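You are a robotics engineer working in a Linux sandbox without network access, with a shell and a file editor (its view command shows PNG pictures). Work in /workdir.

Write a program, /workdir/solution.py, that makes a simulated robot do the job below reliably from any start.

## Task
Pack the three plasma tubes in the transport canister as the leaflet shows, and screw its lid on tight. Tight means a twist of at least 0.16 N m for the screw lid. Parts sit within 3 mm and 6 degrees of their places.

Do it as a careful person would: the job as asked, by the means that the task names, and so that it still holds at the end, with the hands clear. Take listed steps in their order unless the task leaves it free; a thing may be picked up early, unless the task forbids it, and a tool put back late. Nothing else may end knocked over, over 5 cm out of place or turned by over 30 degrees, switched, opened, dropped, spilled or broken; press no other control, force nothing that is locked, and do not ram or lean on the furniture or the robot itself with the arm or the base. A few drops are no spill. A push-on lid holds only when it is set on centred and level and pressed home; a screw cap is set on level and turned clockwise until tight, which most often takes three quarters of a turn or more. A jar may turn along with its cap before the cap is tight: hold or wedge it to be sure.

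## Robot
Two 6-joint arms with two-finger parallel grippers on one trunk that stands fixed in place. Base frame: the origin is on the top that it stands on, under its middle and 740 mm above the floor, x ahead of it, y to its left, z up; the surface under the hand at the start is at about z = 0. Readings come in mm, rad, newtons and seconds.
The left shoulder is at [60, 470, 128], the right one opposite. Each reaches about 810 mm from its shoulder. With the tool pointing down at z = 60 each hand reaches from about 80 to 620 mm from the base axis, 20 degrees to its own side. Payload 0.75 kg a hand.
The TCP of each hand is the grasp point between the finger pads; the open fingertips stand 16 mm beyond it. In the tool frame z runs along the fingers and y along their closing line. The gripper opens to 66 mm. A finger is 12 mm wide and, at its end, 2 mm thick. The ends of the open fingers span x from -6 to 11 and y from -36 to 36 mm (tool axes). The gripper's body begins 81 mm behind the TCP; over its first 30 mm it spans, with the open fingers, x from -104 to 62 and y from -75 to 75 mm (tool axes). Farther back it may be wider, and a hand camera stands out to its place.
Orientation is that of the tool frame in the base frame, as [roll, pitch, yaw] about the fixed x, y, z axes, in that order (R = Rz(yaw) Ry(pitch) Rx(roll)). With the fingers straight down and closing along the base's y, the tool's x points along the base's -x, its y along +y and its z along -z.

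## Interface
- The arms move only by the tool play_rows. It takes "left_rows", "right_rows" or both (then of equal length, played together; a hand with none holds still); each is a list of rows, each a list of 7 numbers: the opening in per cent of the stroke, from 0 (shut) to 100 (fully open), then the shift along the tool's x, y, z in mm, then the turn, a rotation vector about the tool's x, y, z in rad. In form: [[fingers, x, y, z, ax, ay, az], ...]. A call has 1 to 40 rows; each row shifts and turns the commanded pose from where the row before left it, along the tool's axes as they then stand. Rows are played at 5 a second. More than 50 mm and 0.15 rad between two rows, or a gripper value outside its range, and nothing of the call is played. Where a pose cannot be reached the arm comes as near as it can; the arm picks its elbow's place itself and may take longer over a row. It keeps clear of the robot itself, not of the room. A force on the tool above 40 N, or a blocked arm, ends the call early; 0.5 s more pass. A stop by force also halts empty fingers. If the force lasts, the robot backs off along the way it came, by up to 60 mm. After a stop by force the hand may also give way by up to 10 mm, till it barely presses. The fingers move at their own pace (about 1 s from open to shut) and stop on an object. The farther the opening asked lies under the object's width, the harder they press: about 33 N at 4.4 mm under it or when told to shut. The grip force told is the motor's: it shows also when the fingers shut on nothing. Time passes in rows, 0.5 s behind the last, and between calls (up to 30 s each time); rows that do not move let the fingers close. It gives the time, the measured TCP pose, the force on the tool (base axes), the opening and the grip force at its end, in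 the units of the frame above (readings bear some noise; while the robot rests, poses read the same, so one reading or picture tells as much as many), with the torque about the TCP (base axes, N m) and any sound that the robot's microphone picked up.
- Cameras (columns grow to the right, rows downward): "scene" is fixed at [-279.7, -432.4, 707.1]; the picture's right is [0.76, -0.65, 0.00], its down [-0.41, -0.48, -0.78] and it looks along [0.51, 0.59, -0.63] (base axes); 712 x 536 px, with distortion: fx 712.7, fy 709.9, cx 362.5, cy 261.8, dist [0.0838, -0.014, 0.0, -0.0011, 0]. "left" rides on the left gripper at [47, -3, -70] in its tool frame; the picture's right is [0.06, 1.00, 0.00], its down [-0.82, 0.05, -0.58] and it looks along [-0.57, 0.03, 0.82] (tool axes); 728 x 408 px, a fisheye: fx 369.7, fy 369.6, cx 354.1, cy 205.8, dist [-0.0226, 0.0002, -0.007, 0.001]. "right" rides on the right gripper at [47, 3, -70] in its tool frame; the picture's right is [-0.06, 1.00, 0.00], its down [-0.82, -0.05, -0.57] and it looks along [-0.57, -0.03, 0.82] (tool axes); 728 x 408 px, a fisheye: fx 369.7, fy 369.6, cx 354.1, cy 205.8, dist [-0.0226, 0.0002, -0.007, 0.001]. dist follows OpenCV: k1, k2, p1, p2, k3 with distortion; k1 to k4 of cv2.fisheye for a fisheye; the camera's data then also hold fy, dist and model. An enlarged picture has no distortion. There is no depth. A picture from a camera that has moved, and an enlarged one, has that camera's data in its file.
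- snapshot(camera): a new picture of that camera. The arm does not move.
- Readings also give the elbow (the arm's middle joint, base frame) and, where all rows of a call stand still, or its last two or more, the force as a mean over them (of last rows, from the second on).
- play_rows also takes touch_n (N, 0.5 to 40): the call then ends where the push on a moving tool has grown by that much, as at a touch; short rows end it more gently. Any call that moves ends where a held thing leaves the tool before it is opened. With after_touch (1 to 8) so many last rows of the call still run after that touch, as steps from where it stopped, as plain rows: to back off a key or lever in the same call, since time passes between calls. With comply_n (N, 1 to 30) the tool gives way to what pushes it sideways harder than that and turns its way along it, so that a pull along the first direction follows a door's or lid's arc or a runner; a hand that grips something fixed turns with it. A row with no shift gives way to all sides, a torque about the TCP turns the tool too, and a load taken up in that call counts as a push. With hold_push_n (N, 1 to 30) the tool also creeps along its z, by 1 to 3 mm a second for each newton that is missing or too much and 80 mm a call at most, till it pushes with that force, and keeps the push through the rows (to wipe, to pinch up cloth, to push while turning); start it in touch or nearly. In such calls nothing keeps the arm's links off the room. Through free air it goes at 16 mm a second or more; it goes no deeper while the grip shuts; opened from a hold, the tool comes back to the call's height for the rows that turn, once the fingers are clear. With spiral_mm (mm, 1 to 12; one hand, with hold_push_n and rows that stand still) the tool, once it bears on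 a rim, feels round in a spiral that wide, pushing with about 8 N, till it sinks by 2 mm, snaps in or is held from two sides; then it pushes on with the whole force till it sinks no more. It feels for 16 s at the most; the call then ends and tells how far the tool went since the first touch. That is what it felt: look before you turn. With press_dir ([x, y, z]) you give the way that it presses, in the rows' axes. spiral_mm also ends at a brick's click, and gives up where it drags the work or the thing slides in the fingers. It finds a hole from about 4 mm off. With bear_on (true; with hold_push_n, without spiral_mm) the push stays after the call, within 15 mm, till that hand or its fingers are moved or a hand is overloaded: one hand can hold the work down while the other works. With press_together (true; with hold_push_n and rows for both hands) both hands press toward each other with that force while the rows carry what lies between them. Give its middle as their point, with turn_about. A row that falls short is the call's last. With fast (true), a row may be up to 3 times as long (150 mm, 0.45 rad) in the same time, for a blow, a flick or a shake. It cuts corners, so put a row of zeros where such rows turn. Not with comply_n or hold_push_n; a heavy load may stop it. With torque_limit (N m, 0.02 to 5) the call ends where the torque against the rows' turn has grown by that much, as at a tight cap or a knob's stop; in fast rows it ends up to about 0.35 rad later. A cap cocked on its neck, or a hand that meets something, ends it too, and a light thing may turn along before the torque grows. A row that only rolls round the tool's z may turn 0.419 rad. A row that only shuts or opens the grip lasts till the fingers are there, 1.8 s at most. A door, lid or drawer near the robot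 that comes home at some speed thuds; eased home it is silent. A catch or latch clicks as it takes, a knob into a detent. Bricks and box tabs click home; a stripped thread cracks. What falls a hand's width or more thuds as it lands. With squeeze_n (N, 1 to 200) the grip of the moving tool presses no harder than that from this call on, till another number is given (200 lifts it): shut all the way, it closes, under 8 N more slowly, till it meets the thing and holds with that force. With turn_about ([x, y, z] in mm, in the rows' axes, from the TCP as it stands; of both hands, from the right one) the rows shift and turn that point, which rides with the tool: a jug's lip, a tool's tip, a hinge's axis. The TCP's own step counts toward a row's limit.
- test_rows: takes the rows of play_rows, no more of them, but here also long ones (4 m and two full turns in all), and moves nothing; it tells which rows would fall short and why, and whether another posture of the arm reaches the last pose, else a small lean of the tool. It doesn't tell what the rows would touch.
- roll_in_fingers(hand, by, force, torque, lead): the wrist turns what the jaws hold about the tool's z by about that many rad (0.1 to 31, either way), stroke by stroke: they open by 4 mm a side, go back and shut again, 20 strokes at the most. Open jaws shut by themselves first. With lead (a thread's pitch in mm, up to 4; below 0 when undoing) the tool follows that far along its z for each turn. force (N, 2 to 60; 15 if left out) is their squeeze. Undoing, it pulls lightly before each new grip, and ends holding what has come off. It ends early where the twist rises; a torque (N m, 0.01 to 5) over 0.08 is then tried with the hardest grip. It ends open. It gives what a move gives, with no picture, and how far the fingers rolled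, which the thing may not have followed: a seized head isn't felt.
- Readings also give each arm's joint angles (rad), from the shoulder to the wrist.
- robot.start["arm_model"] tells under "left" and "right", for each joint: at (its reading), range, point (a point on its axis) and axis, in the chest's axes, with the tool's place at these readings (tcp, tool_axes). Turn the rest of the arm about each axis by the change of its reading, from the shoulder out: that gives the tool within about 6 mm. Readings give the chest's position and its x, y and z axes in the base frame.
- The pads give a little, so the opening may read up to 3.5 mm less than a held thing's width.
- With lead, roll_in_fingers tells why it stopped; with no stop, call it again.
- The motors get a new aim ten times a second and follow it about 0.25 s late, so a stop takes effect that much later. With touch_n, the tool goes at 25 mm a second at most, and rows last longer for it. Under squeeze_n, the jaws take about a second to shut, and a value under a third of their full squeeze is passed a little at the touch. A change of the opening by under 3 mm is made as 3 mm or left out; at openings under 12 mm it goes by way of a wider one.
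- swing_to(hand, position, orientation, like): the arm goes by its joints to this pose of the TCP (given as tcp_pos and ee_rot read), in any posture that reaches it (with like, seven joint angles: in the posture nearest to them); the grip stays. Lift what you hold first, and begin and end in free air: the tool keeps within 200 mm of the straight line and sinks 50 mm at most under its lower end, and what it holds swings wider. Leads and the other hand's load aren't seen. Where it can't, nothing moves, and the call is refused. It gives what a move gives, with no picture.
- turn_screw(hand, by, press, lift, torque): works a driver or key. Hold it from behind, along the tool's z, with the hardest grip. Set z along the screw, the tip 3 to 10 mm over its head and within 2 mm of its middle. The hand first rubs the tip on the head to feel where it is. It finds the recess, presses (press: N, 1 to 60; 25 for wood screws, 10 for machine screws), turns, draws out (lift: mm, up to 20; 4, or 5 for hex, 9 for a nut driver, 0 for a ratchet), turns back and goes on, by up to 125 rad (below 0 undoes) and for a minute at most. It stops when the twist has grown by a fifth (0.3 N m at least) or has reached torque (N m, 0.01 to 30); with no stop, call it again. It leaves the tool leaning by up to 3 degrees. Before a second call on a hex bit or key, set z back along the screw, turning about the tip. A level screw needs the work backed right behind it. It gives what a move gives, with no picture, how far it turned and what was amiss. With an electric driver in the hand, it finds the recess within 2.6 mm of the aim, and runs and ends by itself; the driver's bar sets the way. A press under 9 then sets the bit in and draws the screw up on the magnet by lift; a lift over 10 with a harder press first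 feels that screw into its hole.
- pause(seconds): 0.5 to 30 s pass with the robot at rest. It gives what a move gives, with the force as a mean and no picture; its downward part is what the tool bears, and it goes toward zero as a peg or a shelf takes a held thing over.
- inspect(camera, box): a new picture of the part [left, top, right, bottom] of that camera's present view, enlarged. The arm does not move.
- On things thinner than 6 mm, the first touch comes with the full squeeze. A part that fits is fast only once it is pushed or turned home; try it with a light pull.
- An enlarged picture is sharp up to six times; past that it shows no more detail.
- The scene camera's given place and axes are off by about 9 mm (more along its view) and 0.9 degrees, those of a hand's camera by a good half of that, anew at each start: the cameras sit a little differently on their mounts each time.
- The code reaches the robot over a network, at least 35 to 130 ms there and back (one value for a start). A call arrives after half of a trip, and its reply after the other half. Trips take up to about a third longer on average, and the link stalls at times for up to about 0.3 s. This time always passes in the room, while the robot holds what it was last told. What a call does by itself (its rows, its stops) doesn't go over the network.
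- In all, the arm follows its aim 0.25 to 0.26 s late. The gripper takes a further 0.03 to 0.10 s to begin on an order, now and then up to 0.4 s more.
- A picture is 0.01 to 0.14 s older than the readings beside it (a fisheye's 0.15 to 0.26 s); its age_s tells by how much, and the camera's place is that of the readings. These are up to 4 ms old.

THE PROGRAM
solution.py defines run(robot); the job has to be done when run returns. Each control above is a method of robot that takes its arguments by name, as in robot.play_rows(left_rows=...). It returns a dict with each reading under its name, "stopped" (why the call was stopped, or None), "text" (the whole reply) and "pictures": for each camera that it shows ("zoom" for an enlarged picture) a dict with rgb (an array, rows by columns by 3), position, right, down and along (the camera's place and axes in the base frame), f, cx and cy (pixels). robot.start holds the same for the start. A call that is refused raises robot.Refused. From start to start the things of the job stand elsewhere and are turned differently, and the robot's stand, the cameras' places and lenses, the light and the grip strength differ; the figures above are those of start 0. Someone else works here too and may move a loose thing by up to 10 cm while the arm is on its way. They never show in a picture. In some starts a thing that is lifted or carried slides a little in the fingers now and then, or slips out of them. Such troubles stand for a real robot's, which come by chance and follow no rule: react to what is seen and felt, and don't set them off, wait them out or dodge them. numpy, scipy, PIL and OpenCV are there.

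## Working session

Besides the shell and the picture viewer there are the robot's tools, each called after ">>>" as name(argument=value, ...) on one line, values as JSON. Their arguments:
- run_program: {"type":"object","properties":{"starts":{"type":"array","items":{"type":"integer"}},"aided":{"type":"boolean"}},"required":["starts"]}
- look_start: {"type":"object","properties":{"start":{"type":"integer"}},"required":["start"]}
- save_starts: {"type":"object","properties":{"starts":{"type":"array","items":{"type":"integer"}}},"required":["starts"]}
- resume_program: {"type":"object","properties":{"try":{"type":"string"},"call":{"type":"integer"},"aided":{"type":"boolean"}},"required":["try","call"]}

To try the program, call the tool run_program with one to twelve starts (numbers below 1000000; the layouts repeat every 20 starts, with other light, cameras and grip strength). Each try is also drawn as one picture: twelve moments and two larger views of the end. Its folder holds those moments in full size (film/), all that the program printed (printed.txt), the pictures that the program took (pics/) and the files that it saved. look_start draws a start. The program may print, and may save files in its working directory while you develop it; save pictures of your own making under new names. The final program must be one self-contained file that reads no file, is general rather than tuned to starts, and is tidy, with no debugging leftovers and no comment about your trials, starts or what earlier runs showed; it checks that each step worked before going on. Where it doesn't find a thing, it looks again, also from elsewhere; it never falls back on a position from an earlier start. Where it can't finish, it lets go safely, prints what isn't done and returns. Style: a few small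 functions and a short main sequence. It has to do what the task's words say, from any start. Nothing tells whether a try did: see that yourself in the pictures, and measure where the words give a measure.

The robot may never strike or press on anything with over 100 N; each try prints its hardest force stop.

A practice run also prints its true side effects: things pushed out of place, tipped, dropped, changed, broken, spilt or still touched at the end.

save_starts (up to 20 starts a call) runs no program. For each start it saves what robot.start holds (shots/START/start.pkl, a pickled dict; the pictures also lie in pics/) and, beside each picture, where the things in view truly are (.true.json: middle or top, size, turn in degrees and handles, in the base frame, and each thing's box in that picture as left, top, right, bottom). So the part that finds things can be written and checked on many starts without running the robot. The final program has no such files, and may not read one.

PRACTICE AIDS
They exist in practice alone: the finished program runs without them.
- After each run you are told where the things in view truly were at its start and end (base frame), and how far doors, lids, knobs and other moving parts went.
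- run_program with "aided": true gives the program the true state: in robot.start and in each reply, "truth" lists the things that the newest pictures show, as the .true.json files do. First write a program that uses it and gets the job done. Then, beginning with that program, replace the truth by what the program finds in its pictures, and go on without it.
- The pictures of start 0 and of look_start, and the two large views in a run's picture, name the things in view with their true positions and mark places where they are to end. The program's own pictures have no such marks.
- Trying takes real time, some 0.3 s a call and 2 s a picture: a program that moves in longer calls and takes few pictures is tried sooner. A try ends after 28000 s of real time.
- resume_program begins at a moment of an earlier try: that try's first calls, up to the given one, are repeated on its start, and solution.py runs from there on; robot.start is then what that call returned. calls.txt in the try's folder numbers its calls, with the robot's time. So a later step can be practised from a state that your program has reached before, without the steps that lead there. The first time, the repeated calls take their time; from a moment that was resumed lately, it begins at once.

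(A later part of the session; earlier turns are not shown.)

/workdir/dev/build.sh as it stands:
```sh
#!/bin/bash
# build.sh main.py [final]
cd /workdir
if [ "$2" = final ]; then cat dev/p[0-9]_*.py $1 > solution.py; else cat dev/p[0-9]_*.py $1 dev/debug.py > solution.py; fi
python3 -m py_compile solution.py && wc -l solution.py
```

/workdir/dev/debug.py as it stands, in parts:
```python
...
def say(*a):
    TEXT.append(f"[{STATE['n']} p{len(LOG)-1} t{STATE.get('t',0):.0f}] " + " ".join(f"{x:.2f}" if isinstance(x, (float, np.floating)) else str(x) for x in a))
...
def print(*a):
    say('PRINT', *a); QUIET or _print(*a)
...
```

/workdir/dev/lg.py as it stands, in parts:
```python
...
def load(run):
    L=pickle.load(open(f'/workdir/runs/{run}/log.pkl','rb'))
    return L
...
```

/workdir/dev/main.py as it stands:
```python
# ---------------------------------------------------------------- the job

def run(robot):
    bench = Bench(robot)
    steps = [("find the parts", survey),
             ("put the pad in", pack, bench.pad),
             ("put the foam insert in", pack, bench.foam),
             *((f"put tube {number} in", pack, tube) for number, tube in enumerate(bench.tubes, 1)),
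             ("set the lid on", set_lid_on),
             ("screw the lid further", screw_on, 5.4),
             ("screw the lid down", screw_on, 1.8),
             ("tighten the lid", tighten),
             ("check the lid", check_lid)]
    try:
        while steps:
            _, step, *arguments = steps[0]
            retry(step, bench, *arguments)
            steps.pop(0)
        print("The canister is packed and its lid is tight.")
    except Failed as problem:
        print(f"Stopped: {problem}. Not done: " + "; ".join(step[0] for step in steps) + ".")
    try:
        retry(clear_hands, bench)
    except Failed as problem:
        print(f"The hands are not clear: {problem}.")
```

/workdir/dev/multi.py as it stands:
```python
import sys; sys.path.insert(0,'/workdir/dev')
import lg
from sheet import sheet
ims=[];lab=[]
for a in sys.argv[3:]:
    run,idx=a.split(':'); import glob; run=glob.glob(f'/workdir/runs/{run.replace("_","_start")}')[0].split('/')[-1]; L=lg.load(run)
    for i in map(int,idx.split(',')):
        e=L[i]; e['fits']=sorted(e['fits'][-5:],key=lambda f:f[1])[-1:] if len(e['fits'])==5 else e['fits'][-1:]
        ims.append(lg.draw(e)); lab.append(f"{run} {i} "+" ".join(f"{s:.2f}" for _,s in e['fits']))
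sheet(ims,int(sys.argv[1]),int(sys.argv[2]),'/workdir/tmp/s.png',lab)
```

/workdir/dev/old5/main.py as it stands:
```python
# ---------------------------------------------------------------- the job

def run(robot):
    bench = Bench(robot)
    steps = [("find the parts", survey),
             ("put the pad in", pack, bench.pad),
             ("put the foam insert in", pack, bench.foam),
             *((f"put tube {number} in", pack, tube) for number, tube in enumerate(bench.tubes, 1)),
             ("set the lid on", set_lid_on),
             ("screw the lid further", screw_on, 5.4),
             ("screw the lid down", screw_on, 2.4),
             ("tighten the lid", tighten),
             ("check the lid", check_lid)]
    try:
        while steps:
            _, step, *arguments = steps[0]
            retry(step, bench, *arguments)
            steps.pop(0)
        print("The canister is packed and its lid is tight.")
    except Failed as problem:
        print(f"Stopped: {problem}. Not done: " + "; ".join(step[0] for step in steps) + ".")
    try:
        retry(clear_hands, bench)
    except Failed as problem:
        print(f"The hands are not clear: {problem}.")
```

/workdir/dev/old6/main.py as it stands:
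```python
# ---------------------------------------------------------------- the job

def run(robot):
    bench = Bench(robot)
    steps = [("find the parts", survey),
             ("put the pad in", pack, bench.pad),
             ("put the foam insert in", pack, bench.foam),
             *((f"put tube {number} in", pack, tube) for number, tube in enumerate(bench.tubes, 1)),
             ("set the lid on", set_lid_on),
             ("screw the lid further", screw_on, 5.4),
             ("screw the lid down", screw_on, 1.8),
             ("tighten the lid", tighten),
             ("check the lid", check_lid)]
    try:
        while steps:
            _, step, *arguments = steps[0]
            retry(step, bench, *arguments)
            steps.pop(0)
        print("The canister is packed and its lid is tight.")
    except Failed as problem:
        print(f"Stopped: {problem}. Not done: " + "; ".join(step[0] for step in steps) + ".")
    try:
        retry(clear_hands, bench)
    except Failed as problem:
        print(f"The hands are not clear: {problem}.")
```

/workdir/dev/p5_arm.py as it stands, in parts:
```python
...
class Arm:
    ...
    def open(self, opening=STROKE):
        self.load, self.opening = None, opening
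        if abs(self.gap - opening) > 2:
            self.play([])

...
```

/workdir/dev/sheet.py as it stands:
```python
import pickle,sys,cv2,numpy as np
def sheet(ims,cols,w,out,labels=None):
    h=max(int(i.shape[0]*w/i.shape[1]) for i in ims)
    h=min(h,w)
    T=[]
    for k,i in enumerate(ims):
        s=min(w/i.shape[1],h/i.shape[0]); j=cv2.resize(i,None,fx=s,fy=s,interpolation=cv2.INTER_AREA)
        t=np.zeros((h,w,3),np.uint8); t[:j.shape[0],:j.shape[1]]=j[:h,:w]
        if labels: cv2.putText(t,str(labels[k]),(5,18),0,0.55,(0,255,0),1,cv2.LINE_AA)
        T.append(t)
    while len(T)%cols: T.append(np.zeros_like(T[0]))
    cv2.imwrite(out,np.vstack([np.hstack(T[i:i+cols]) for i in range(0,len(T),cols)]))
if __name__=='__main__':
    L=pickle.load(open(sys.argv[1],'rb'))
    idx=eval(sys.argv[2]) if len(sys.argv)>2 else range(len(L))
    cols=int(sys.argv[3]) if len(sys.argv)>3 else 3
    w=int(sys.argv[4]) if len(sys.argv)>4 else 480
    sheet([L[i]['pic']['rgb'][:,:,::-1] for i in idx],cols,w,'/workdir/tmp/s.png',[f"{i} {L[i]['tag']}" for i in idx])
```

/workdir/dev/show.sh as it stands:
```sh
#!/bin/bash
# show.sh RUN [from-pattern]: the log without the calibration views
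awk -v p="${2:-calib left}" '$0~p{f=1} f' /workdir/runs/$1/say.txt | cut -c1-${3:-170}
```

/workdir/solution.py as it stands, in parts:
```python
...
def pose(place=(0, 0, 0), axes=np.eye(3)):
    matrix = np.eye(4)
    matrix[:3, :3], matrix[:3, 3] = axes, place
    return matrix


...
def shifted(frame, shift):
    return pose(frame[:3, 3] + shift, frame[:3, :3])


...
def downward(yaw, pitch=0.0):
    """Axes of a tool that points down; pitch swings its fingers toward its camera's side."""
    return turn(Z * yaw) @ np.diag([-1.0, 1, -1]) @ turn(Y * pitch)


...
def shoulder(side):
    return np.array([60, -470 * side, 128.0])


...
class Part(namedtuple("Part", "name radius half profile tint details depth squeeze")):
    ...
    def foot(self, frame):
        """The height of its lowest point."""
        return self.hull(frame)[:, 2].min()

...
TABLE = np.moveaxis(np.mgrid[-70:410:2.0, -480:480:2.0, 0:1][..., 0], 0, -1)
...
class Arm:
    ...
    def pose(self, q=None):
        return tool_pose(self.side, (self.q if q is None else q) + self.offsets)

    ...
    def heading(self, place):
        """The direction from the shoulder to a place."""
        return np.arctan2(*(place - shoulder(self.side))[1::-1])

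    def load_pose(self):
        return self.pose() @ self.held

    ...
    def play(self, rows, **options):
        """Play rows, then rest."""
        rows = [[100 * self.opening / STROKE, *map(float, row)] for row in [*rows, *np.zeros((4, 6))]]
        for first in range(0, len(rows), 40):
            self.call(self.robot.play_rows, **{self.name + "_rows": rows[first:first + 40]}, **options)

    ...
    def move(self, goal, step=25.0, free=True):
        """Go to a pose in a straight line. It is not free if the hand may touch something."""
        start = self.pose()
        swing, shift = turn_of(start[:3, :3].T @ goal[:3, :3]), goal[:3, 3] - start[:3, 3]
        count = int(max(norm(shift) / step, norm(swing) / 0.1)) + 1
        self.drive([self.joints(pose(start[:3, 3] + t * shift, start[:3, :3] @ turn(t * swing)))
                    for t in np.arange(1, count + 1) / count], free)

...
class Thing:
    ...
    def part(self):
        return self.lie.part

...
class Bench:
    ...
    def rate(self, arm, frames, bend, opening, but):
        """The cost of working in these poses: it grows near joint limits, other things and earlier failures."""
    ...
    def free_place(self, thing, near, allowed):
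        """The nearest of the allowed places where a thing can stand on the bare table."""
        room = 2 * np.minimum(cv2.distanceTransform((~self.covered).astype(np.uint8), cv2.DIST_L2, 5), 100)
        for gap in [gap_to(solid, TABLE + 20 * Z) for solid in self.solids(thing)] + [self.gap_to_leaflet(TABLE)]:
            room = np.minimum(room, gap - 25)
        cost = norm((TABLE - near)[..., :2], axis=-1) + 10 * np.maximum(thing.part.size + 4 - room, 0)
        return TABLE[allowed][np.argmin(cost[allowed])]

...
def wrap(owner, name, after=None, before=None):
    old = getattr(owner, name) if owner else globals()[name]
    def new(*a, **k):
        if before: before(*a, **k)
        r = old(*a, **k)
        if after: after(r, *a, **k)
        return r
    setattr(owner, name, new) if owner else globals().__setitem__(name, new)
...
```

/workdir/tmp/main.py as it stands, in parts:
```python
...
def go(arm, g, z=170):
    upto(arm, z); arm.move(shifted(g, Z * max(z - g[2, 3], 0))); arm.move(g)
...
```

>>> run_program(starts=[130,131,132,133,134,135,136,137,138,139])

```text
start 130: the program ran to its end; ended at 803 s after 410 calls; force stops 0; side effects: none; picture: runs/052_start130/film.png
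truly, at the start (base frame, mm): transport canister middle [184.0, 5.0, 31.0], turned -82.0 degrees; absorbent pad middle [77.0, 278.0, 18.0], turned 103.0 degrees; foam insert middle [258.0, 293.0, 25.0], turned 90.0 degrees; plasma tube middle [113.0, 170.0, 51.0], turned -90.0 degrees; plasma tube middle [153.0, 170.0, 51.0], turned -90.0 degrees; plasma tube middle [193.0, 170.0, 51.0], turned -90.0 degrees; screw lid middle [173.0, -202.0, 36.0], turned 42.0 degrees; canister leaflet middle [401.0, -26.0, 133.0], turned -96.0 degrees; tube board middle [148.0, 210.0, 19.0], turned -90.0 degrees; lid board middle [98.0, -176.0, 7.0], turned -75.0 degrees
truly, at the end (base frame, mm): transport canister middle [179.0, 0.0, 31.0], turned -103.0 degrees; absorbent pad middle [179.0, 0.0, 12.0], turned 98.0 degrees; foam insert middle [179.0, 1.0, 45.0], turned -46.0 degrees; plasma tube middle [191.0, -2.0, 61.0], turned -95.0 degrees; plasma tube middle [176.0, 13.0, 61.0], turned -112.0 degrees; plasma tube middle [171.0, -7.0, 61.0], turned -126.0 degrees; screw lid middle [179.0, 0.0, 80.0], turned -154.0 degrees; tube board middle [148.0, 210.0, 19.0], turned -90.0 degrees; lid board middle [98.0, -176.0, 7.0], turned -75.0 degrees; canister leaflet middle [401.0, -26.0, 133.0], turned -96.0 degrees
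the views of the canister do not agree; trying again
The lid has taken a twist of 0.37 N m.
The canister is packed and its lid is tight.

start 131: the program ran to its end; ended at 779 s after 390 calls; force stops 0; side effects: none; picture: runs/052_start131/film.png
truly, at the start (base frame, mm): transport canister middle [88.0, 46.0, 31.0], turned -89.0 degrees; absorbent pad middle [3.0, 279.0, 18.0], turned -17.0 degrees; foam insert middle [189.0, 349.0, 30.0], turned 161.0 degrees; plasma tube middle [50.0, 220.0, 51.0], turned -90.0 degrees; plasma tube middle [90.0, 220.0, 51.0], turned -90.0 degrees; plasma tube middle [130.0, 220.0, 51.0], turned -90.0 degrees; screw lid middle [66.0, -110.0, 41.0], turned 85.0 degrees; tube board middle [85.0, 260.0, 19.0], turned -90.0 degrees; canister leaflet middle [355.0, -45.0, 133.0], turned -84.0 degrees
truly, at the end (base frame, mm): transport canister middle [116.0, 32.0, 31.0], turned -109.0 degrees; foam insert middle [116.0, 32.0, 45.0], turned 96.0 degrees; plasma tube middle [111.0, 20.0, 61.0], turned -92.0 degrees; plasma tube middle [128.0, 34.0, 61.0], turned -109.0 degrees; screw lid middle [116.0, 32.0, 80.0], turned -158.0 degrees; tube board middle [85.0, 260.0, 19.0], turned -90.0 degrees; lid board middle [33.0, -140.0, 7.0], turned -90.0 degrees; canister leaflet middle [355.0, -45.0, 133.0], turned -84.0 degrees
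The lid has taken a twist of 0.62 N m.
The canister is packed and its lid is tight.

start 132: the program ran to its end; ended at 791 s after 392 calls; force stops 0; side effects: none; picture: runs/052_start132/film.png
truly, at the start (base frame, mm): transport canister middle [202.0, -77.0, 31.0], turned -88.0 degrees; absorbent pad middle [63.0, 179.0, 18.0], turned -175.0 degrees; foam insert middle [255.0, 224.0, 25.0], turned -41.0 degrees; plasma tube middle [110.0, 120.0, 51.0], turned -91.0 degrees; plasma tube middle [150.0, 120.0, 51.0], turned -91.0 degrees; plasma tube middle [190.0, 119.0, 51.0], turned -91.0 degrees; screw lid middle [173.0, -190.0, 42.0], turned 57.0 degrees; canister leaflet middle [447.0, -103.0, 133.0], turned -85.0 degrees; tube board middle [145.0, 160.0, 19.0], turned -91.0 degrees; lid board middle [188.0, -224.0, 6.0], turned -107.0 degrees
truly, at the end (base frame, mm): transport canister middle [193.0, -27.0, 31.0], turned -106.0 degrees; foam insert middle [193.0, -27.0, 45.0], turned -50.0 degrees; plasma tube middle [191.0, -15.0, 61.0], turned -108.0 degrees; plasma tube middle [184.0, -34.0, 61.0], turned -126.0 degrees; screw lid middle [193.0, -27.0, 80.0], turned -143.0 degrees; lid board middle [194.0, -229.0, 7.0], turned -115.0 degrees; tube board middle [145.0, 160.0, 19.0], turned -91.0 degrees; canister leaflet middle [447.0, -103.0, 133.0], turned -85.0 degrees
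The lid has taken a twist of 0.55 N m.
The canister is packed and its lid is tight.

start 133: the program ran to its end; ended at 880 s after 437 calls; force stops 0; side effects: none; picture: runs/052_start133/film.png
truly, at the start (base frame, mm): transport canister middle [170.0, 76.0, 31.0], turned -75.0 degrees; absorbent pad middle [165.0, 334.0, 17.0], turned 12.0 degrees; foam insert middle [242.0, 364.0, 30.0], turned -2.0 degrees; plasma tube middle [163.0, 212.0, 51.0], turned -79.0 degrees; plasma tube middle [202.0, 220.0, 51.0], turned -79.0 degrees; plasma tube middle [241.0, 227.0, 51.0], turned -79.0 degrees; screw lid middle [142.0, -159.0, 38.0], turned -58.0 degrees; tube board middle [190.0, 258.0, 19.0], turned -79.0 degrees; lid board middle [203.0, -122.0, 7.0], turned -70.0 degrees
truly, at the end (base frame, mm): transport canister middle [209.0, 6.0, 31.0], turned -95.0 degrees; absorbent pad middle [209.0, 6.0, 12.0], turned 51.0 degrees; foam insert middle [210.0, 6.0, 45.0], turned -67.0 degrees; plasma tube middle [219.0, -1.0, 61.0], turned -102.0 degrees; plasma tube middle [211.0, 19.0, 61.0], turned -103.0 degrees; plasma tube middle [199.0, 1.0, 61.0], turned -127.0 degrees; screw lid middle [209.0, 6.0, 80.0], turned 73.0 degrees; tube board middle [190.0, 258.0, 19.0], turned -79.0 degrees; lid board middle [203.0, -122.0, 7.0], turned -70.0 degrees; canister leaflet middle [425.0, -22.0, 133.0], turned -84.0 degrees
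the canister is not where it was; trying again
The lid has taken a twist of 0.51 N m.
The canister is packed and its lid is tight.

start 134: the program ran to its end; ended at 768 s after 388 calls; force stops 0; side effects: none; picture: runs/052_start134/film.png
truly, at the start (base frame, mm): transport canister middle [146.0, 59.0, 31.0], turned -87.0 degrees; absorbent pad middle [33.0, 186.0, 17.0], turned 175.0 degrees; foam insert middle [168.0, 372.0, 25.0], turned -3.0 degrees; plasma tube middle [87.0, 193.0, 51.0], turned -84.0 degrees; plasma tube middle [127.0, 197.0, 51.0], turned -84.0 degrees; plasma tube middle [167.0, 201.0, 51.0], turned -84.0 degrees; screw lid middle [54.0, -89.0, 37.0], turned -166.0 degrees; tube board middle [118.0, 236.0, 19.0], turned -84.0 degrees; canister leaflet middle [396.0, -6.0, 133.0], turned -93.0 degrees
truly, at the end (base frame, mm): transport canister middle [141.0, 28.0, 31.0], turned -109.0 degrees; foam insert middle [141.0, 28.0, 45.0], turned -102.0 degrees; plasma tube middle [129.0, 31.0, 61.0], turned -102.0 degrees; plasma tube middle [145.0, 17.0, 61.0], turned -112.0 degrees; plasma tube middle [149.0, 37.0, 61.0], turned -102.0 degrees; screw lid middle [141.0, 28.0, 80.0], turned 46.0 degrees; tube board middle [118.0, 236.0, 19.0], turned -84.0 degrees; lid board middle [62.0, -157.0, 7.0], turned -125.0 degrees
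the left arm was stopped; trying again
The lid has taken a twist of 0.39 N m.
The canister is packed and its lid is tight.

start 135: the program ran to its end; ended at 812 s after 397 calls; force stops 0; side effects: none; picture: runs/052_start135/film.png
truly, at the start (base frame, mm): transport canister middle [143.0, -27.0, 31.0], turned -81.0 degrees; absorbent pad middle [67.0, 139.0, 15.0], turned 108.0 degrees; foam insert middle [229.0, 290.0, 32.0], turned 111.0 degrees; plasma tube middle [128.0, 165.0, 51.0], turned -92.0 degrees; plasma tube middle [168.0, 164.0, 51.0], turned -92.0 degrees; plasma tube middle [207.0, 162.0, 51.0], turned -92.0 degrees; screw lid middle [247.0, -176.0, 30.0], turned 94.0 degrees; canister leaflet middle [438.0, -18.0, 133.0], turned -80.0 degrees; tube board middle [164.0, 204.0, 19.0], turned -92.0 degrees; lid board middle [151.0, -171.0, 7.0], turned -88.0 degrees
truly, at the end (base frame, mm): transport canister middle [148.0, -32.0, 31.0], turned -102.0 degrees; foam insert middle [149.0, -31.0, 45.0], turned 56.0 degrees; plasma tube middle [150.0, -20.0, 61.0], turned -109.0 degrees; plasma tube middle [138.0, -37.0, 61.0], turned -123.0 degrees; screw lid middle [148.0, -32.0, 80.0], turned 173.0 degrees; tube board middle [164.0, 204.0, 19.0], turned -92.0 degrees; lid board middle [151.0, -171.0, 7.0], turned -88.0 degrees
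The lid has taken a twist of 0.42 N m.
The canister is packed and its lid is tight.

start 136: the program ran to its end; ended at 777 s after 391 calls; force stops 0; side effects: none; picture: runs/052_start136/film.png
truly, at the start (base frame, mm): transport canister middle [140.0, 2.0, 31.0], turned -104.0 degrees; absorbent pad middle [85.0, 229.0, 18.0], turned -82.0 degrees; foam insert middle [269.0, 235.0, 25.0], turned -66.0 degrees; plasma tube middle [95.0, 160.0, 51.0], turned -82.0 degrees; plasma tube middle [135.0, 165.0, 51.0], turned -82.0 degrees; plasma tube middle [174.0, 171.0, 51.0], turned -82.0 degrees; screw lid middle [89.0, -220.0, 41.0], turned -30.0 degrees; canister leaflet middle [383.0, -36.0, 133.0], turned -96.0 degrees; lid board middle [114.0, -198.0, 7.0], turned -76.0 degrees; tube board middle [124.0, 204.0, 19.0], turned -82.0 degrees
truly, at the end (base frame, mm): transport canister middle [145.0, 0.0, 31.0], turned -123.0 degrees; absorbent pad middle [145.0, -1.0, 12.0], turned -87.0 degrees; foam insert middle [146.0, -1.0, 45.0], turned -149.0 degrees; plasma tube middle [158.0, -1.0, 61.0], turned -101.0 degrees; plasma tube middle [140.0, 9.0, 61.0], turned -101.0 degrees; plasma tube middle [140.0, -12.0, 61.0], turned -127.0 degrees; screw lid middle [145.0, 0.0, 80.0], turned 137.0 degrees; tube board middle [124.0, 204.0, 19.0], turned -82.0 degrees; lid board middle [122.0, -200.0, 7.0], turned -87.0 degrees; canister leaflet middle [383.0, -36.0, 133.0], turned -96.0 degrees
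the foam insert caught on the way in; trying again
the foam insert is not where it was in the fingers; trying again
The lid has taken a twist of 0.39 N m.
The canister is packed and its lid is tight.

start 137: the program ran to its end; ended at 792 s after 405 calls; force stops 0; side effects: none; picture: runs/052_start137/film.png
truly, at the start (base frame, mm): transport canister middle [207.0, -105.0, 31.0], turned -64.0 degrees; absorbent pad middle [120.0, 122.0, 18.0], turned -80.0 degrees; foam insert middle [212.0, 204.0, 30.0], turned -32.0 degrees; plasma tube middle [132.0, 53.0, 51.0], turned -80.0 degrees; plasma tube middle [172.0, 60.0, 51.0], turned -80.0 degrees; plasma tube middle [211.0, 67.0, 51.0], turned -80.0 degrees; screw lid middle [100.0, -273.0, 37.0], turned 74.0 degrees; canister leaflet middle [387.0, -147.0, 133.0], turned -87.0 degrees; tube board middle [160.0, 99.0, 19.0], turned -80.0 degrees; lid board middle [176.0, -276.0, 7.0], turned -104.0 degrees
truly, at the end (base frame, mm): transport canister middle [184.0, -41.0, 31.0], turned -86.0 degrees; foam insert middle [183.0, -41.0, 45.0], turned 168.0 degrees; plasma tube middle [193.0, -49.0, 61.0], turned -103.0 degrees; plasma tube middle [171.0, -45.0, 61.0], turned -115.0 degrees; screw lid middle [184.0, -41.0, 80.0], turned -152.0 degrees; lid board middle [176.0, -276.0, 7.0], turned -104.0 degrees; canister leaflet middle [387.0, -147.0, 133.0], turned -87.0 degrees; tube board middle [160.0, 99.0, 19.0], turned -80.0 degrees
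The lid has taken a twist of 0.37 N m.
The canister is packed and its lid is tight.

start 138: the program ran to its end; ended at 817 s after 397 calls; force stops 0; side effects: none; picture: runs/052_start138/film.png
truly, at the start (base frame, mm): transport canister middle [146.0, 54.0, 31.0], turned -119.0 degrees; absorbent pad middle [106.0, 338.0, 17.0], turned -115.0 degrees; foam insert middle [208.0, 324.0, 30.0], turned -13.0 degrees; plasma tube middle [63.0, 220.0, 51.0], turned -90.0 degrees; plasma tube middle [103.0, 220.0, 51.0], turned -90.0 degrees; plasma tube middle [143.0, 220.0, 51.0], turned -90.0 degrees; screw lid middle [103.0, -133.0, 41.0], turned -116.0 degrees; tube board middle [98.0, 260.0, 19.0], turned -90.0 degrees; canister leaflet middle [384.0, -32.0, 133.0], turned -80.0 degrees
truly, at the end (base frame, mm): transport canister middle [132.0, 30.0, 31.0], turned -138.0 degrees; absorbent pad middle [132.0, 30.0, 12.0], turned -92.0 degrees; foam insert middle [132.0, 30.0, 45.0], turned -70.0 degrees; plasma tube middle [134.0, 43.0, 61.0], turned -96.0 degrees; plasma tube middle [121.0, 26.0, 61.0], turned -111.0 degrees; plasma tube middle [142.0, 22.0, 61.0], turned -96.0 degrees; screw lid middle [132.0, 30.0, 80.0], turned 46.0 degrees; tube board middle [98.0, 260.0, 19.0], turned -90.0 degrees; lid board middle [55.0, -128.0, 7.0], turned -94.0 degrees; canister leaflet middle [384.0, -32.0, 133.0], turned -80.0 degrees
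The lid has taken a twist of 0.38 N m.
The canister is packed and its lid is tight.

start 139: the program ran to its end; ended at 695 s after 350 calls; force stops 0; side effects: none; picture: runs/052_start139/film.png
truly, at the start (base frame, mm): transport canister middle [134.0, 26.0, 31.0], turned -62.0 degrees; absorbent pad middle [7.0, 259.0, 16.0], turned 173.0 degrees; foam insert middle [200.0, 306.0, 25.0], turned 158.0 degrees; plasma tube middle [63.0, 170.0, 51.0], turned -90.0 degrees; plasma tube middle [103.0, 170.0, 51.0], turned -90.0 degrees; plasma tube middle [143.0, 170.0, 51.0], turned -90.0 degrees; screw lid middle [49.0, -191.0, 35.0], turned -135.0 degrees; canister leaflet middle [370.0, 83.0, 133.0], turned -95.0 degrees
truly, at the end (base frame, mm): transport canister middle [130.0, 20.0, 31.0], turned -77.0 degrees; foam insert middle [131.0, 20.0, 45.0], turned 102.0 degrees; screw lid middle [130.0, 20.0, 80.0], turned -2.0 degrees; tube board middle [98.0, 210.0, 19.0], turned -90.0 degrees; lid board middle [127.0, -142.0, 7.0], turned -98.0 degrees; canister leaflet middle [370.0, 83.0, 133.0], turned -95.0 degrees
The lid has taken a twist of 0.54 N m.
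The canister is packed and its lid is tight.
```

```bash
cd /workdir; python3 dev/health.py 'runs/052_*'; echo; head -22 runs/052_start130/say.txt | cut -c1-150; echo; grep -B8 -A12 STOPPED runs/052_start134/say.txt | cut -c1-260
```

```text
052_start130 p19 weak canister 0.67 1.00 | p21 the views of the canister do not agree | LEAFLET ['right [311.65 -23.83] -6.73', 'left [308.07 -26.26] -6.65', 'right [311.52 -24.45] -6.70']
052_start131 p53 gripped left tube gap 14.50 cost 0.30 bend 1 off [ 0.3   0.81 -4.13] q [ 1.6
052_start132 
052_start133 p26 the canister is not where it was | p29 weak canister 0.52 1.00
052_start134 p41 SHORT ["left hand out of reach, approached as far as the arm can: row 1 (row 1: the arm would meet the robot's body; short by 12.0 mm and 0.0 rad) | p41 the left arm was stopped | p43 weak load foam insert pack 0.65
052_start135 
052_start136 p40 weak load foam insert pack 0.69 | p41 the foam insert caught on the way in | p42 the foam insert is not where it was in the fingers
052_start137 
052_start138 p67 excess tube -3.28 
052_start139 

[0 p-1 t0] STEP survey
[0 p-1 t0] STEP find_mount
[3 p0 t6] mount left 1.00
[3 p0 t6] STEP find_mount
[6 p1 t13] mount right 1.00
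[11 p3 t24]   see canister [175.5  -4.7  24.7] ax[ 0.06 -0.02  1.  ] 0.94 1.00  
[15 p5 t32]   see canister [175.4  -5.   24.4] ax[ 0.06 -0.02  1.  ] 0.92 1.00  
[17 p6 t37]   see canister [181.    3.5  31.5] ax[ 0.07 -0.03  1.  ] 0.93 1.00  
[19 p7 t41]   see canister [196.1  -4.4  32.9] ax[-0.01 -0.01  1.  ] 0.95 1.00  
[21 p8 t44]   see canister [191.5  -1.7  31. ] ax[-0.    0.01  1.  ] 0.99 1.00  
[25 p9 t54]   see canister [191.7   1.1  29.3] ax[-0.   -0.01  1.  ] 0.96 1.00  
[27 p10 t58]   see canister [192.4   0.5  30.4] ax[0.   0.01 1.  ] 0.95 1.00  
[29 p11 t63]   see canister [191.8  -0.1  30.4] ax[-0.   -0.01  1.  ] 0.98 1.00  
[33 p12 t71]   see canister [192.6  -0.5  29.8] ax[-0.  0.  1.] 0.96 1.00  
[33 p12 t71] calib right [-0.   -0.02  0.58 -3.52 -0.68 -3.81] [191.55  -0.21  29.61]
[35 p13 t74] leaflet right [311.65 -23.83] -6.73
[39 p15 t81]   see lid [ 177.  -207.1   34.4] ax[ 0.21 -0.06  0.97] 0.98 1.00  
[41 p16 t84] STEP canister bring_in_reach
[46 p18 t98]   see canister [209.1  17.4  31.6] ax[-0.07 -0.07  0.99] 0.91 1.00  
[48 p19 t102]   see canister [197.   25.8  21.3] ax[-0.06  0.    1.  ] 0.67 1.00  
[50 p20 t107]   see canister [194.   25.   33.3] ax[-0.02 -0.08  1.  ] 0.95 1.00  
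[53 p21 t112]   see canister [198.3   7.8  28.8] ax[-0.03 -0.04  1.  ] 0.98 1.00  
```

```bash
cd /workdir; dev/show.sh 052_start136 "STEP foam" 170 | head -26; dev/show.sh 052_start136 "STEP set_lid" 170 | head -8; dev/show.sh 052_start132 "STEP set_lid" 170 | head -8
```

```text
[112 p38 t226] STEP foam insert pack
[116 p39 t234]   see foam insert [265.  232.3  24.3] ax[-0.    0.01  1.  ] 0.96 1.00  
[121 p39 t245]   gripped left foam insert gap 34.40 cost 0.46 bend 1 off [ 0.51  1.17 -0.65] q [ 0.88  0.04  2.14 -0.07  0.95 -0.31]
[126 p40 t256]   load [ 4.1 -0.  29.8] ax[-0.03  0.   -1.  ] 0.69 0.82 gap 32.50
[127 p41 t256]   see canister [134.8  -2.6  28.6] ax[0. 0. 1.] 0.97 1.00  
[133 p41 t268]   hover [-0.51  0.21 10.21]
[135 p41 t271]   lowered [ 0.17 -0.39  0.25] [0.4, -4.1, 5.5]
[137 p41 t276]   hover [-1.52 -1.22 28.77]
[139 p41 t280] PRINT the foam insert caught on the way in; trying again
[143 p42 t287]   load [11.7 -0.2 32.1] ax[-0.36  0.01 -0.93] 0.97 0.86 gap 32.50
[143 p42 t287] PRINT the foam insert is not where it was in the fingers; trying again
[147 p43 t296]   load [11.7 -0.2 32. ] ax[-0.36  0.01 -0.93] 0.86 0.86 gap 32.50
[148 p44 t296]   see canister [140.8   0.3  27.7] ax[0. 0. 1.] 0.96 1.00  
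[153 p44 t306]   hover [-0.08  0.34 10.18]
[155 p44 t310]   lowered [-0.59 -0.23 -0.4 ] [1.2, -1.1, 4.8]
[157 p44 t314]   hover [ 0.18 -0.64 27.29]
[161 p44 t322]   lowered [ 0.06  0.6  -0.62] [-1.2, -0.4, 5.1]
[167 p45 t331]   see canister [137.9  -3.3  28.2] ax[0.01 0.01 1.  ] 0.85 0.64  
[169 p47 t331]   holes 15.27
[169 p47 t331]   excess foam insert -0.55 
[169 p47 t331] STEP tube pack
[172 p48 t339]   see tube [ 92.5 156.7  49.7] ax[-0. -0.  1.] 0.94 1.00  
[176 p48 t347]   gripped left tube gap 14.60 cost 0.24 bend 1 off [-0.59 -0.98  0.39] q [ 1.5  -0.03  2.06 -0.07  1.1  -1.4 ]
[182 p49 t358]   load [ 3.6 -0.2 42.8] ax[ 0.01  0.01 -1.  ] 0.90 0.71 gap 14.60
[183 p50 t358]   see canister [138.3  -3.5  29.5] ax[0.01 0.02 1.  ] 0.93 0.53  
[184 p51 t358]   holes 15.12
[269 p65 t512] STEP set_lid_on
[273 p66 t525]   see lid [  86.8 -221.9   38.9] ax[0.   0.01 1.  ] 0.95 1.00  
[279 p66 t536]   gripped right lid gap 58.90 cost 1.10 bend 1 off [-0.42 -1.42  0.03] q [ 1.43 -0.17  2.35  0.03  0.97  0.68]
[285 p66 t549]   pried
[289 p67 t560]   load [ 2.7 -0.1 20.9] ax[ 0.02 -0.   -1.  ] 0.89 0.78 gap 58.90
[290 p68 t560]   see canister [138.7   1.2  29.2] ax[ 0.01 -0.01  1.  ] 0.89 0.59  
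[291 p69 t560]   holes 136.76
[303 p69 t591] STEP screw_on
[269 p71 t529] STEP set_lid_on
[273 p72 t541]   see lid [ 177.6 -189.8   39.8] ax[-0.07 -0.01  1.  ] 0.97 1.00  
[280 p72 t554]   gripped right lid gap 59.00 cost 1.14 bend 1 off [0.74 0.54 0.16] q [ 1.23 -0.03  2.19 -0.08  0.93  0.6 ]
[286 p72 t566]   pried
[290 p73 t578]   load [ 5.6 -0.2 23.1] ax[-0.06  0.01 -1.  ] 0.95 0.80 gap 59.00
[291 p74 t578]   see canister [193.9 -27.3  29.1] ax[ 0.01 -0.01  1.  ] 0.91 0.62  
[292 p75 t578]   holes -122.31
[302 p75 t605] STEP screw_on
```

```bash
cd /workdir; sed -n 23,42p runs/052_start130/say.txt | cut -c1-130; echo; grep -B6 -A10 SHORT runs/052_start134/say.txt | cut -c1-300; python3 dev/multi.py 4 400 052_130:18,19,20,21 052_134:43 052_136:40,42,43
```

```text
[53 p21 t112] PRINT the views of the canister do not agree; trying again
[53 p21 t112] STEP find_mount
[55 p22 t116] mount left 1.00
[55 p22 t116] STEP find_mount
[57 p23 t122] mount right 1.00
[62 p25 t132]   see canister [298.6 303.3   9.7] ax[-0.04 -0.01  1.  ] 0.62 1.00  
[64 p26 t135]   see canister [280.6 301.4  27.2] ax[ 0.09 -0.05  0.99] 0.46 1.00  
[68 p28 t144]   see canister [204.4   3.6  26.8] ax[-0.02 -0.05  1.  ] 0.93 1.00  
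[70 p29 t147]   see canister [201.4   2.5  27.3] ax[ 0.02 -0.04  1.  ] 0.95 1.00  
[72 p30 t152]   see canister [186.1  -5.4  28.8] ax[0. 0. 1.] 0.96 1.00  
[74 p31 t155]   see canister [186.7  -1.4  31.5] ax[-0.    0.01  1.  ] 0.98 1.00  
[78 p32 t164]   see canister [186.7  -1.8  32.2] ax[-0.   -0.01  1.  ] 0.94 1.00  
[81 p33 t170]   see canister [188.4  -1.7  31.5] ax[-0.   -0.01  1.  ] 0.96 1.00  
[83 p34 t175]   see canister [187.5  -1.5  31.5] ax[-0.  0.  1.] 0.97 1.00  
[87 p35 t183]   see canister [188.6  -2.1  30.2] ax[-0. -0.  1.] 0.95 1.00  
[87 p35 t183] calib left [-0.   -0.47 -0.08  4.   -3.3   1.09] [188.16  -2.04  30.56]
[89 p36 t186] leaflet left [308.07 -26.26] -6.65
[93 p38 t193]   see tube [117.7 164.1  49.5] ax[ 0.03 -0.    1.  ] 0.94 1.00  
[95 p39 t195]   see tube [158.1 162.9  49.1] ax[0.04 0.01 1.  ] 0.95 0.92  
[97 p40 t198]   see tube [197.4 162.4  49.6] ax[0.05 0.   1.  ] 0.98 0.95  

[117 p38 t250]   hover [-0.06 -0.5   6.39]
[118 p38 t251]   lowered [0.22 0.12 0.62] [-0.5, -1.5, 4.1]
[124 p39 t260]   see canister [147.6  33.2  30.4] ax[-0. -0.  1.] 0.97 1.00  
[125 p40 t260]   excess pad -2.00 
[125 p40 t260] STEP foam insert pack
[129 p41 t269]   see foam insert [170.7 375.1  26.9] ax[-0.01  0.01  1.  ] 0.98 1.00  
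[130 p41 t270] SHORT ["left hand out of reach, approached as far as the arm can: row 1 (row 1: the arm would meet the robot's body; short by 12.0 mm and 0.0 rad)"]
[131 p41 t272] PRINT the left arm was stopped; trying again
[136 p42 t280]   see foam insert [171.2 375.7  26.9] ax[-0.    0.01  1.  ] 0.89 1.00  
[143 p42 t293]   gripped left foam insert gap 38.50 cost 1.99 bend 1 off [-1.45  0.89 -0.23] q [ 0.69 -0.56  2.69  0.07  1.02 -0.41]
[148 p43 t303]   load [ 1.   0.2 30.7] ax[ 0.01  0.   -1.  ] 0.65 0.80 gap 33.60
[149 p44 t303]   see canister [148.8  33.4  29.8] ax[-0.   -0.01  1.  ] 0.96 1.00  
[154 p44 t313]   hover [0.21 0.54 9.88]
[156 p44 t316]   lowered [-0.12 -0.59 -0.42] [0.3, -1.2, 4.7]
[158 p44 t321]   hover [ 0.87 -0.52 27.28]
[162 p44 t328]   lowered [ 0.   -0.86 -0.24] [1.7, -1.0, 5.5]
[168 p45 t337]   see canister [145.8  29.9  31.1] ax[0.01 0.   1.  ] 0.85 0.63  
```

View /workdir/tmp/s.png

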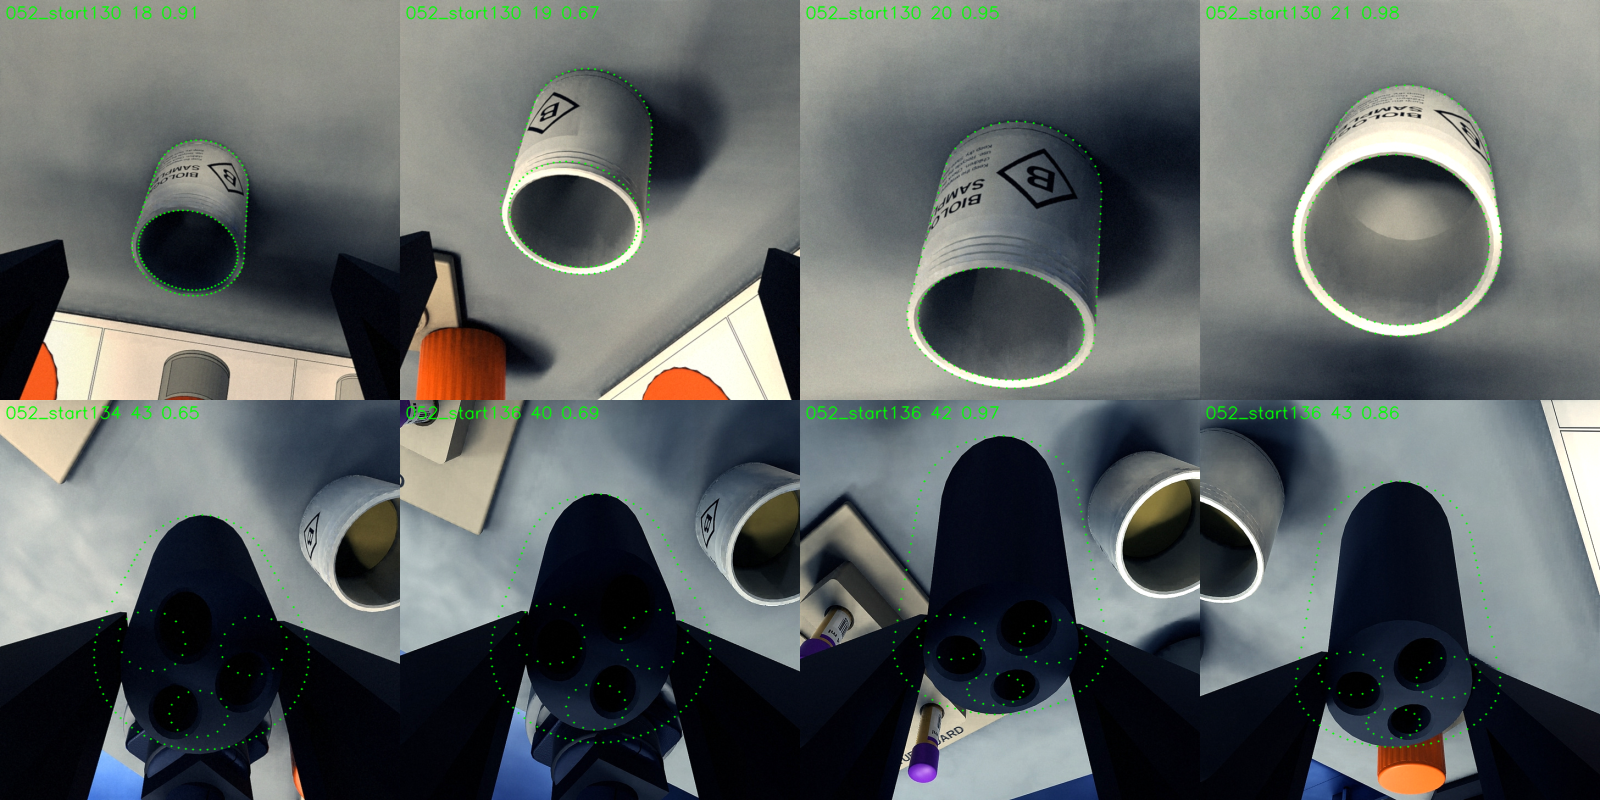

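```bash
cd /workdir; ls runs/052_start136 runs/052_start136/film | tr '\n' ' '; cat > dev/t_board.py <<'EOF'
import pickle,sys,glob,numpy as np
for d in sorted(glob.glob('/workdir/runs/0[345]*')):
    try: L=pickle.load(open(d+'/log.pkl','rb')); txt=open(d+'/say.txt').read()
    except Exception: continue
    if not L or not L[0].get('truth'): continue
    for name in 'lid board','tube board':
        S=[t for e in L for t in e.get('truth') or [] if t['name']==name]
        if len(S)<2: continue
        dp=np.linalg.norm(np.subtract(S[-1]['centre'],S[0]['centre'])); dy=(S[-1]['yaw']-S[0]['yaw']+180)%360-180
        if dp>3 or abs(dy)>2 or (name=='lid board' and 'pried' in txt): print(d.split('/')[-1],name[:3],round(dp),round(dy),'P'*txt.count('pried'),end='; ')
EOF
python3 dev/t_board.py
```

```text
runs/052_start136: calls.txt film film.png log.pkl moves.pkl pics printed.txt say.txt solution.py  runs/052_start136/film: 00_0s.png 01_25s.png 02_65s.png 03_93s.png 04_141s.png 05_180s.png 06_251s.png 07_311s.png 08_431s.png 09_537s.png 10_705s.png 11_777s.png 032_start51 lid 0 0 P; 032_start52 lid 9 -3 P; 032_start53 tub 4 1 ; 032_start64 lid 0 0 P; 033_start61 lid 0 0 P; 033_start64 lid 0 0 P; 033_start76 lid 6 -10 P; 033_start78 lid 0 0 P; 038_start91 lid 0 0 P; 038_start92 lid 5 -4 P; 040_start16 lid 7 -10 P; 041_start1 lid 0 0 P; 041_start16 lid 8 -12 P; 041_start18 lid 0 0 P; 041_start24 lid 0 0 P; 043_start21 lid 0 0 P; 043_start31 lid 0 0 P; 044_start21 lid 0 0 P; 044_start31 lid 0 0 P; 049_start18 lid 0 0 P; 
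```

```bash
cd /workdir; cat dev/inject.py; echo ------; cat dev/inject2.py
```

```text
# ---- development only: let the load fall once, to practise the recovery
def _inject(robot):
    seed = int(abs(robot.start['left_tcp_pos'][0]) * 10 + abs(robot.start['right_tcp_pos'][1]) * 10) + SALT
    rng = np.random.default_rng(seed)
    plan = dict(part=rng.choice(PARTS), skip=0, when=rng.choice(WHENS), done=False)
    if plan['part'] == 'tube': plan['skip'] = rng.integers(0, 3)
    _print('inject', plan['part'], plan['skip'], plan['when'])
    def due(arm, when):
        return (not plan['done'] and arm.load and arm.load.part.name == plan['part'] and when == plan['when']
                and STATE['takes'].get(plan['part'], 0) > plan['skip'])
    def drop(arm):
        plan['done'] = True; say('DROP at', arm.load_pose()[:3, 3])
        arm.opening = min(arm.gap + 5, 66); load, arm.load = arm.load, None; arm.play([]); arm.load = load; arm.opening = 0.0; arm.play([])
    STATE['takes'] = {}
    def taken(r, b, arm, thing, *a):
        STATE['takes'][thing.part.name] = STATE['takes'].get(thing.part.name, 0) + 1
        if due(arm, 'take'): drop(arm)
    wrap(None, 'take', taken)
    def before_sweep(arm, goal):
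        if due(arm, 'lift'): drop(arm)
        if due(arm, 'mid'):
            plan['done'] = True; arm.sweep((arm.q + goal) / 2); drop(arm)
    wrap(Arm, 'sweep', None, before_sweep)
    wrap(None, 'check_load', None, lambda arm: drop(arm) if due(arm, 'look') else None)
    wrap(Arm, 'settle', None, lambda arm, g: drop(arm) if due(arm, 'over') else None)
    wrap(Arm, 'move', lambda r, arm, g, *a, **k: drop(arm) if due(arm, 'high') and STATE.get('step') and not a and norm((arm.load_pose()[:2, 3] - STATE['bench'].canister.place[:2])) < 25 else None)
wrap(None, 'survey', None, lambda b: STATE.update(bench=b))
_run2 = run
def run(robot):
    _inject(robot); _run2(robot)
------


# ---- development only: let a tube fall on its side once, to practise the recovery
def _inject(robot):
    rng = np.random.default_rng(int(abs(robot.start['left_tcp_pos'][0]) * 10) + SALT)
    plan = dict(skip=rng.integers(0, 3), done=False, n=0)
    def taken(r, bench, arm, thing, *a):
        if thing.part.name != 'tube' or plan['done']: return
        plan['n'] += 1
        if plan['n'] <= plan['skip']: return
        plan['done'] = True
        near = np.array([rng.uniform(80, 230), rng.uniform(-90, 130), 0])
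        place = bench.free_place(thing, near, norm((TABLE - shoulder(arm.side))[..., :2], axis=-1) < 480)
        yaw = arm.heading(place) + rng.uniform(-1.5, 1.5)
        bench.go(arm, pose(place + 150 * Z, downward(yaw)))
        arm.move(pose(place + 105 * Z, downward(yaw, rng.choice([-0.5, 0.5]))))
        say('DROP at', arm.load_pose()[:3, 3])
        arm.opening = min(arm.gap + 8, 66); load, arm.load = arm.load, None; arm.play([]); arm.move(shifted(arm.pose(), 40 * Z)); arm.load = load; arm.opening = 0.0; arm.play([])
    wrap(None, 'take', taken)
_run2 = run
def run(robot):
    _inject(robot); _run2(robot)
```

```bash
cd /workdir; cat > dev/inject3.py <<'EOF'


# ---- development only: let the foam and a tube fall on their sides, to practise the recovery
def _inject(robot):
    rng = np.random.default_rng(int(abs(robot.start['left_tcp_pos'][0]) * 10) + SALT)
    todo = {'foam insert': 0, 'tube': rng.integers(0, 3)}
    def taken(r, bench, arm, thing, *a):
        name = thing.part.name
        if name not in todo: return
        todo[name] -= 1
        if todo[name] != -1: return
        for _ in range(200):
            near = np.array([rng.uniform(80, 260), rng.uniform(-120, 200), 0])
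            place = bench.free_place(thing, near, norm((TABLE - shoulder(arm.side))[..., :2], axis=-1) < 480)
            yaw = arm.heading(place) + rng.uniform(-1.5, 1.5)
            low = pose(place, downward(yaw, rng.choice([-1, 1]) * (0.5 if name == 'tube' else 0.95))) @ pose(-20 * Z)
            low = shifted(low, (12 - thing.part.foot(low @ arm.held)) * Z)
            if bench.rate(arm, [low, shifted(low, 60 * Z)], 1, 66, None) < 3: break
        bench.go(arm, shifted(low, 60 * Z)); arm.move(low)
        say('DROP at', arm.load_pose()[:3, 3])
        arm.opening = min(arm.gap + 25, 66); load, arm.load = arm.load, None; arm.play([]); arm.move(shifted(arm.pose(), 60 * Z)); arm.load = load; arm.opening = 0.0; arm.play([])
    wrap(None, 'take', taken)
_run2 = run
def run(robot):
    _inject(robot); _run2(robot)
EOF
dev/build.sh dev/main.py; (echo "SALT=0"; cat dev/inject3.py) >> solution.py; python3 -m py_compile solution.py
```

```text
1802 solution.py
```

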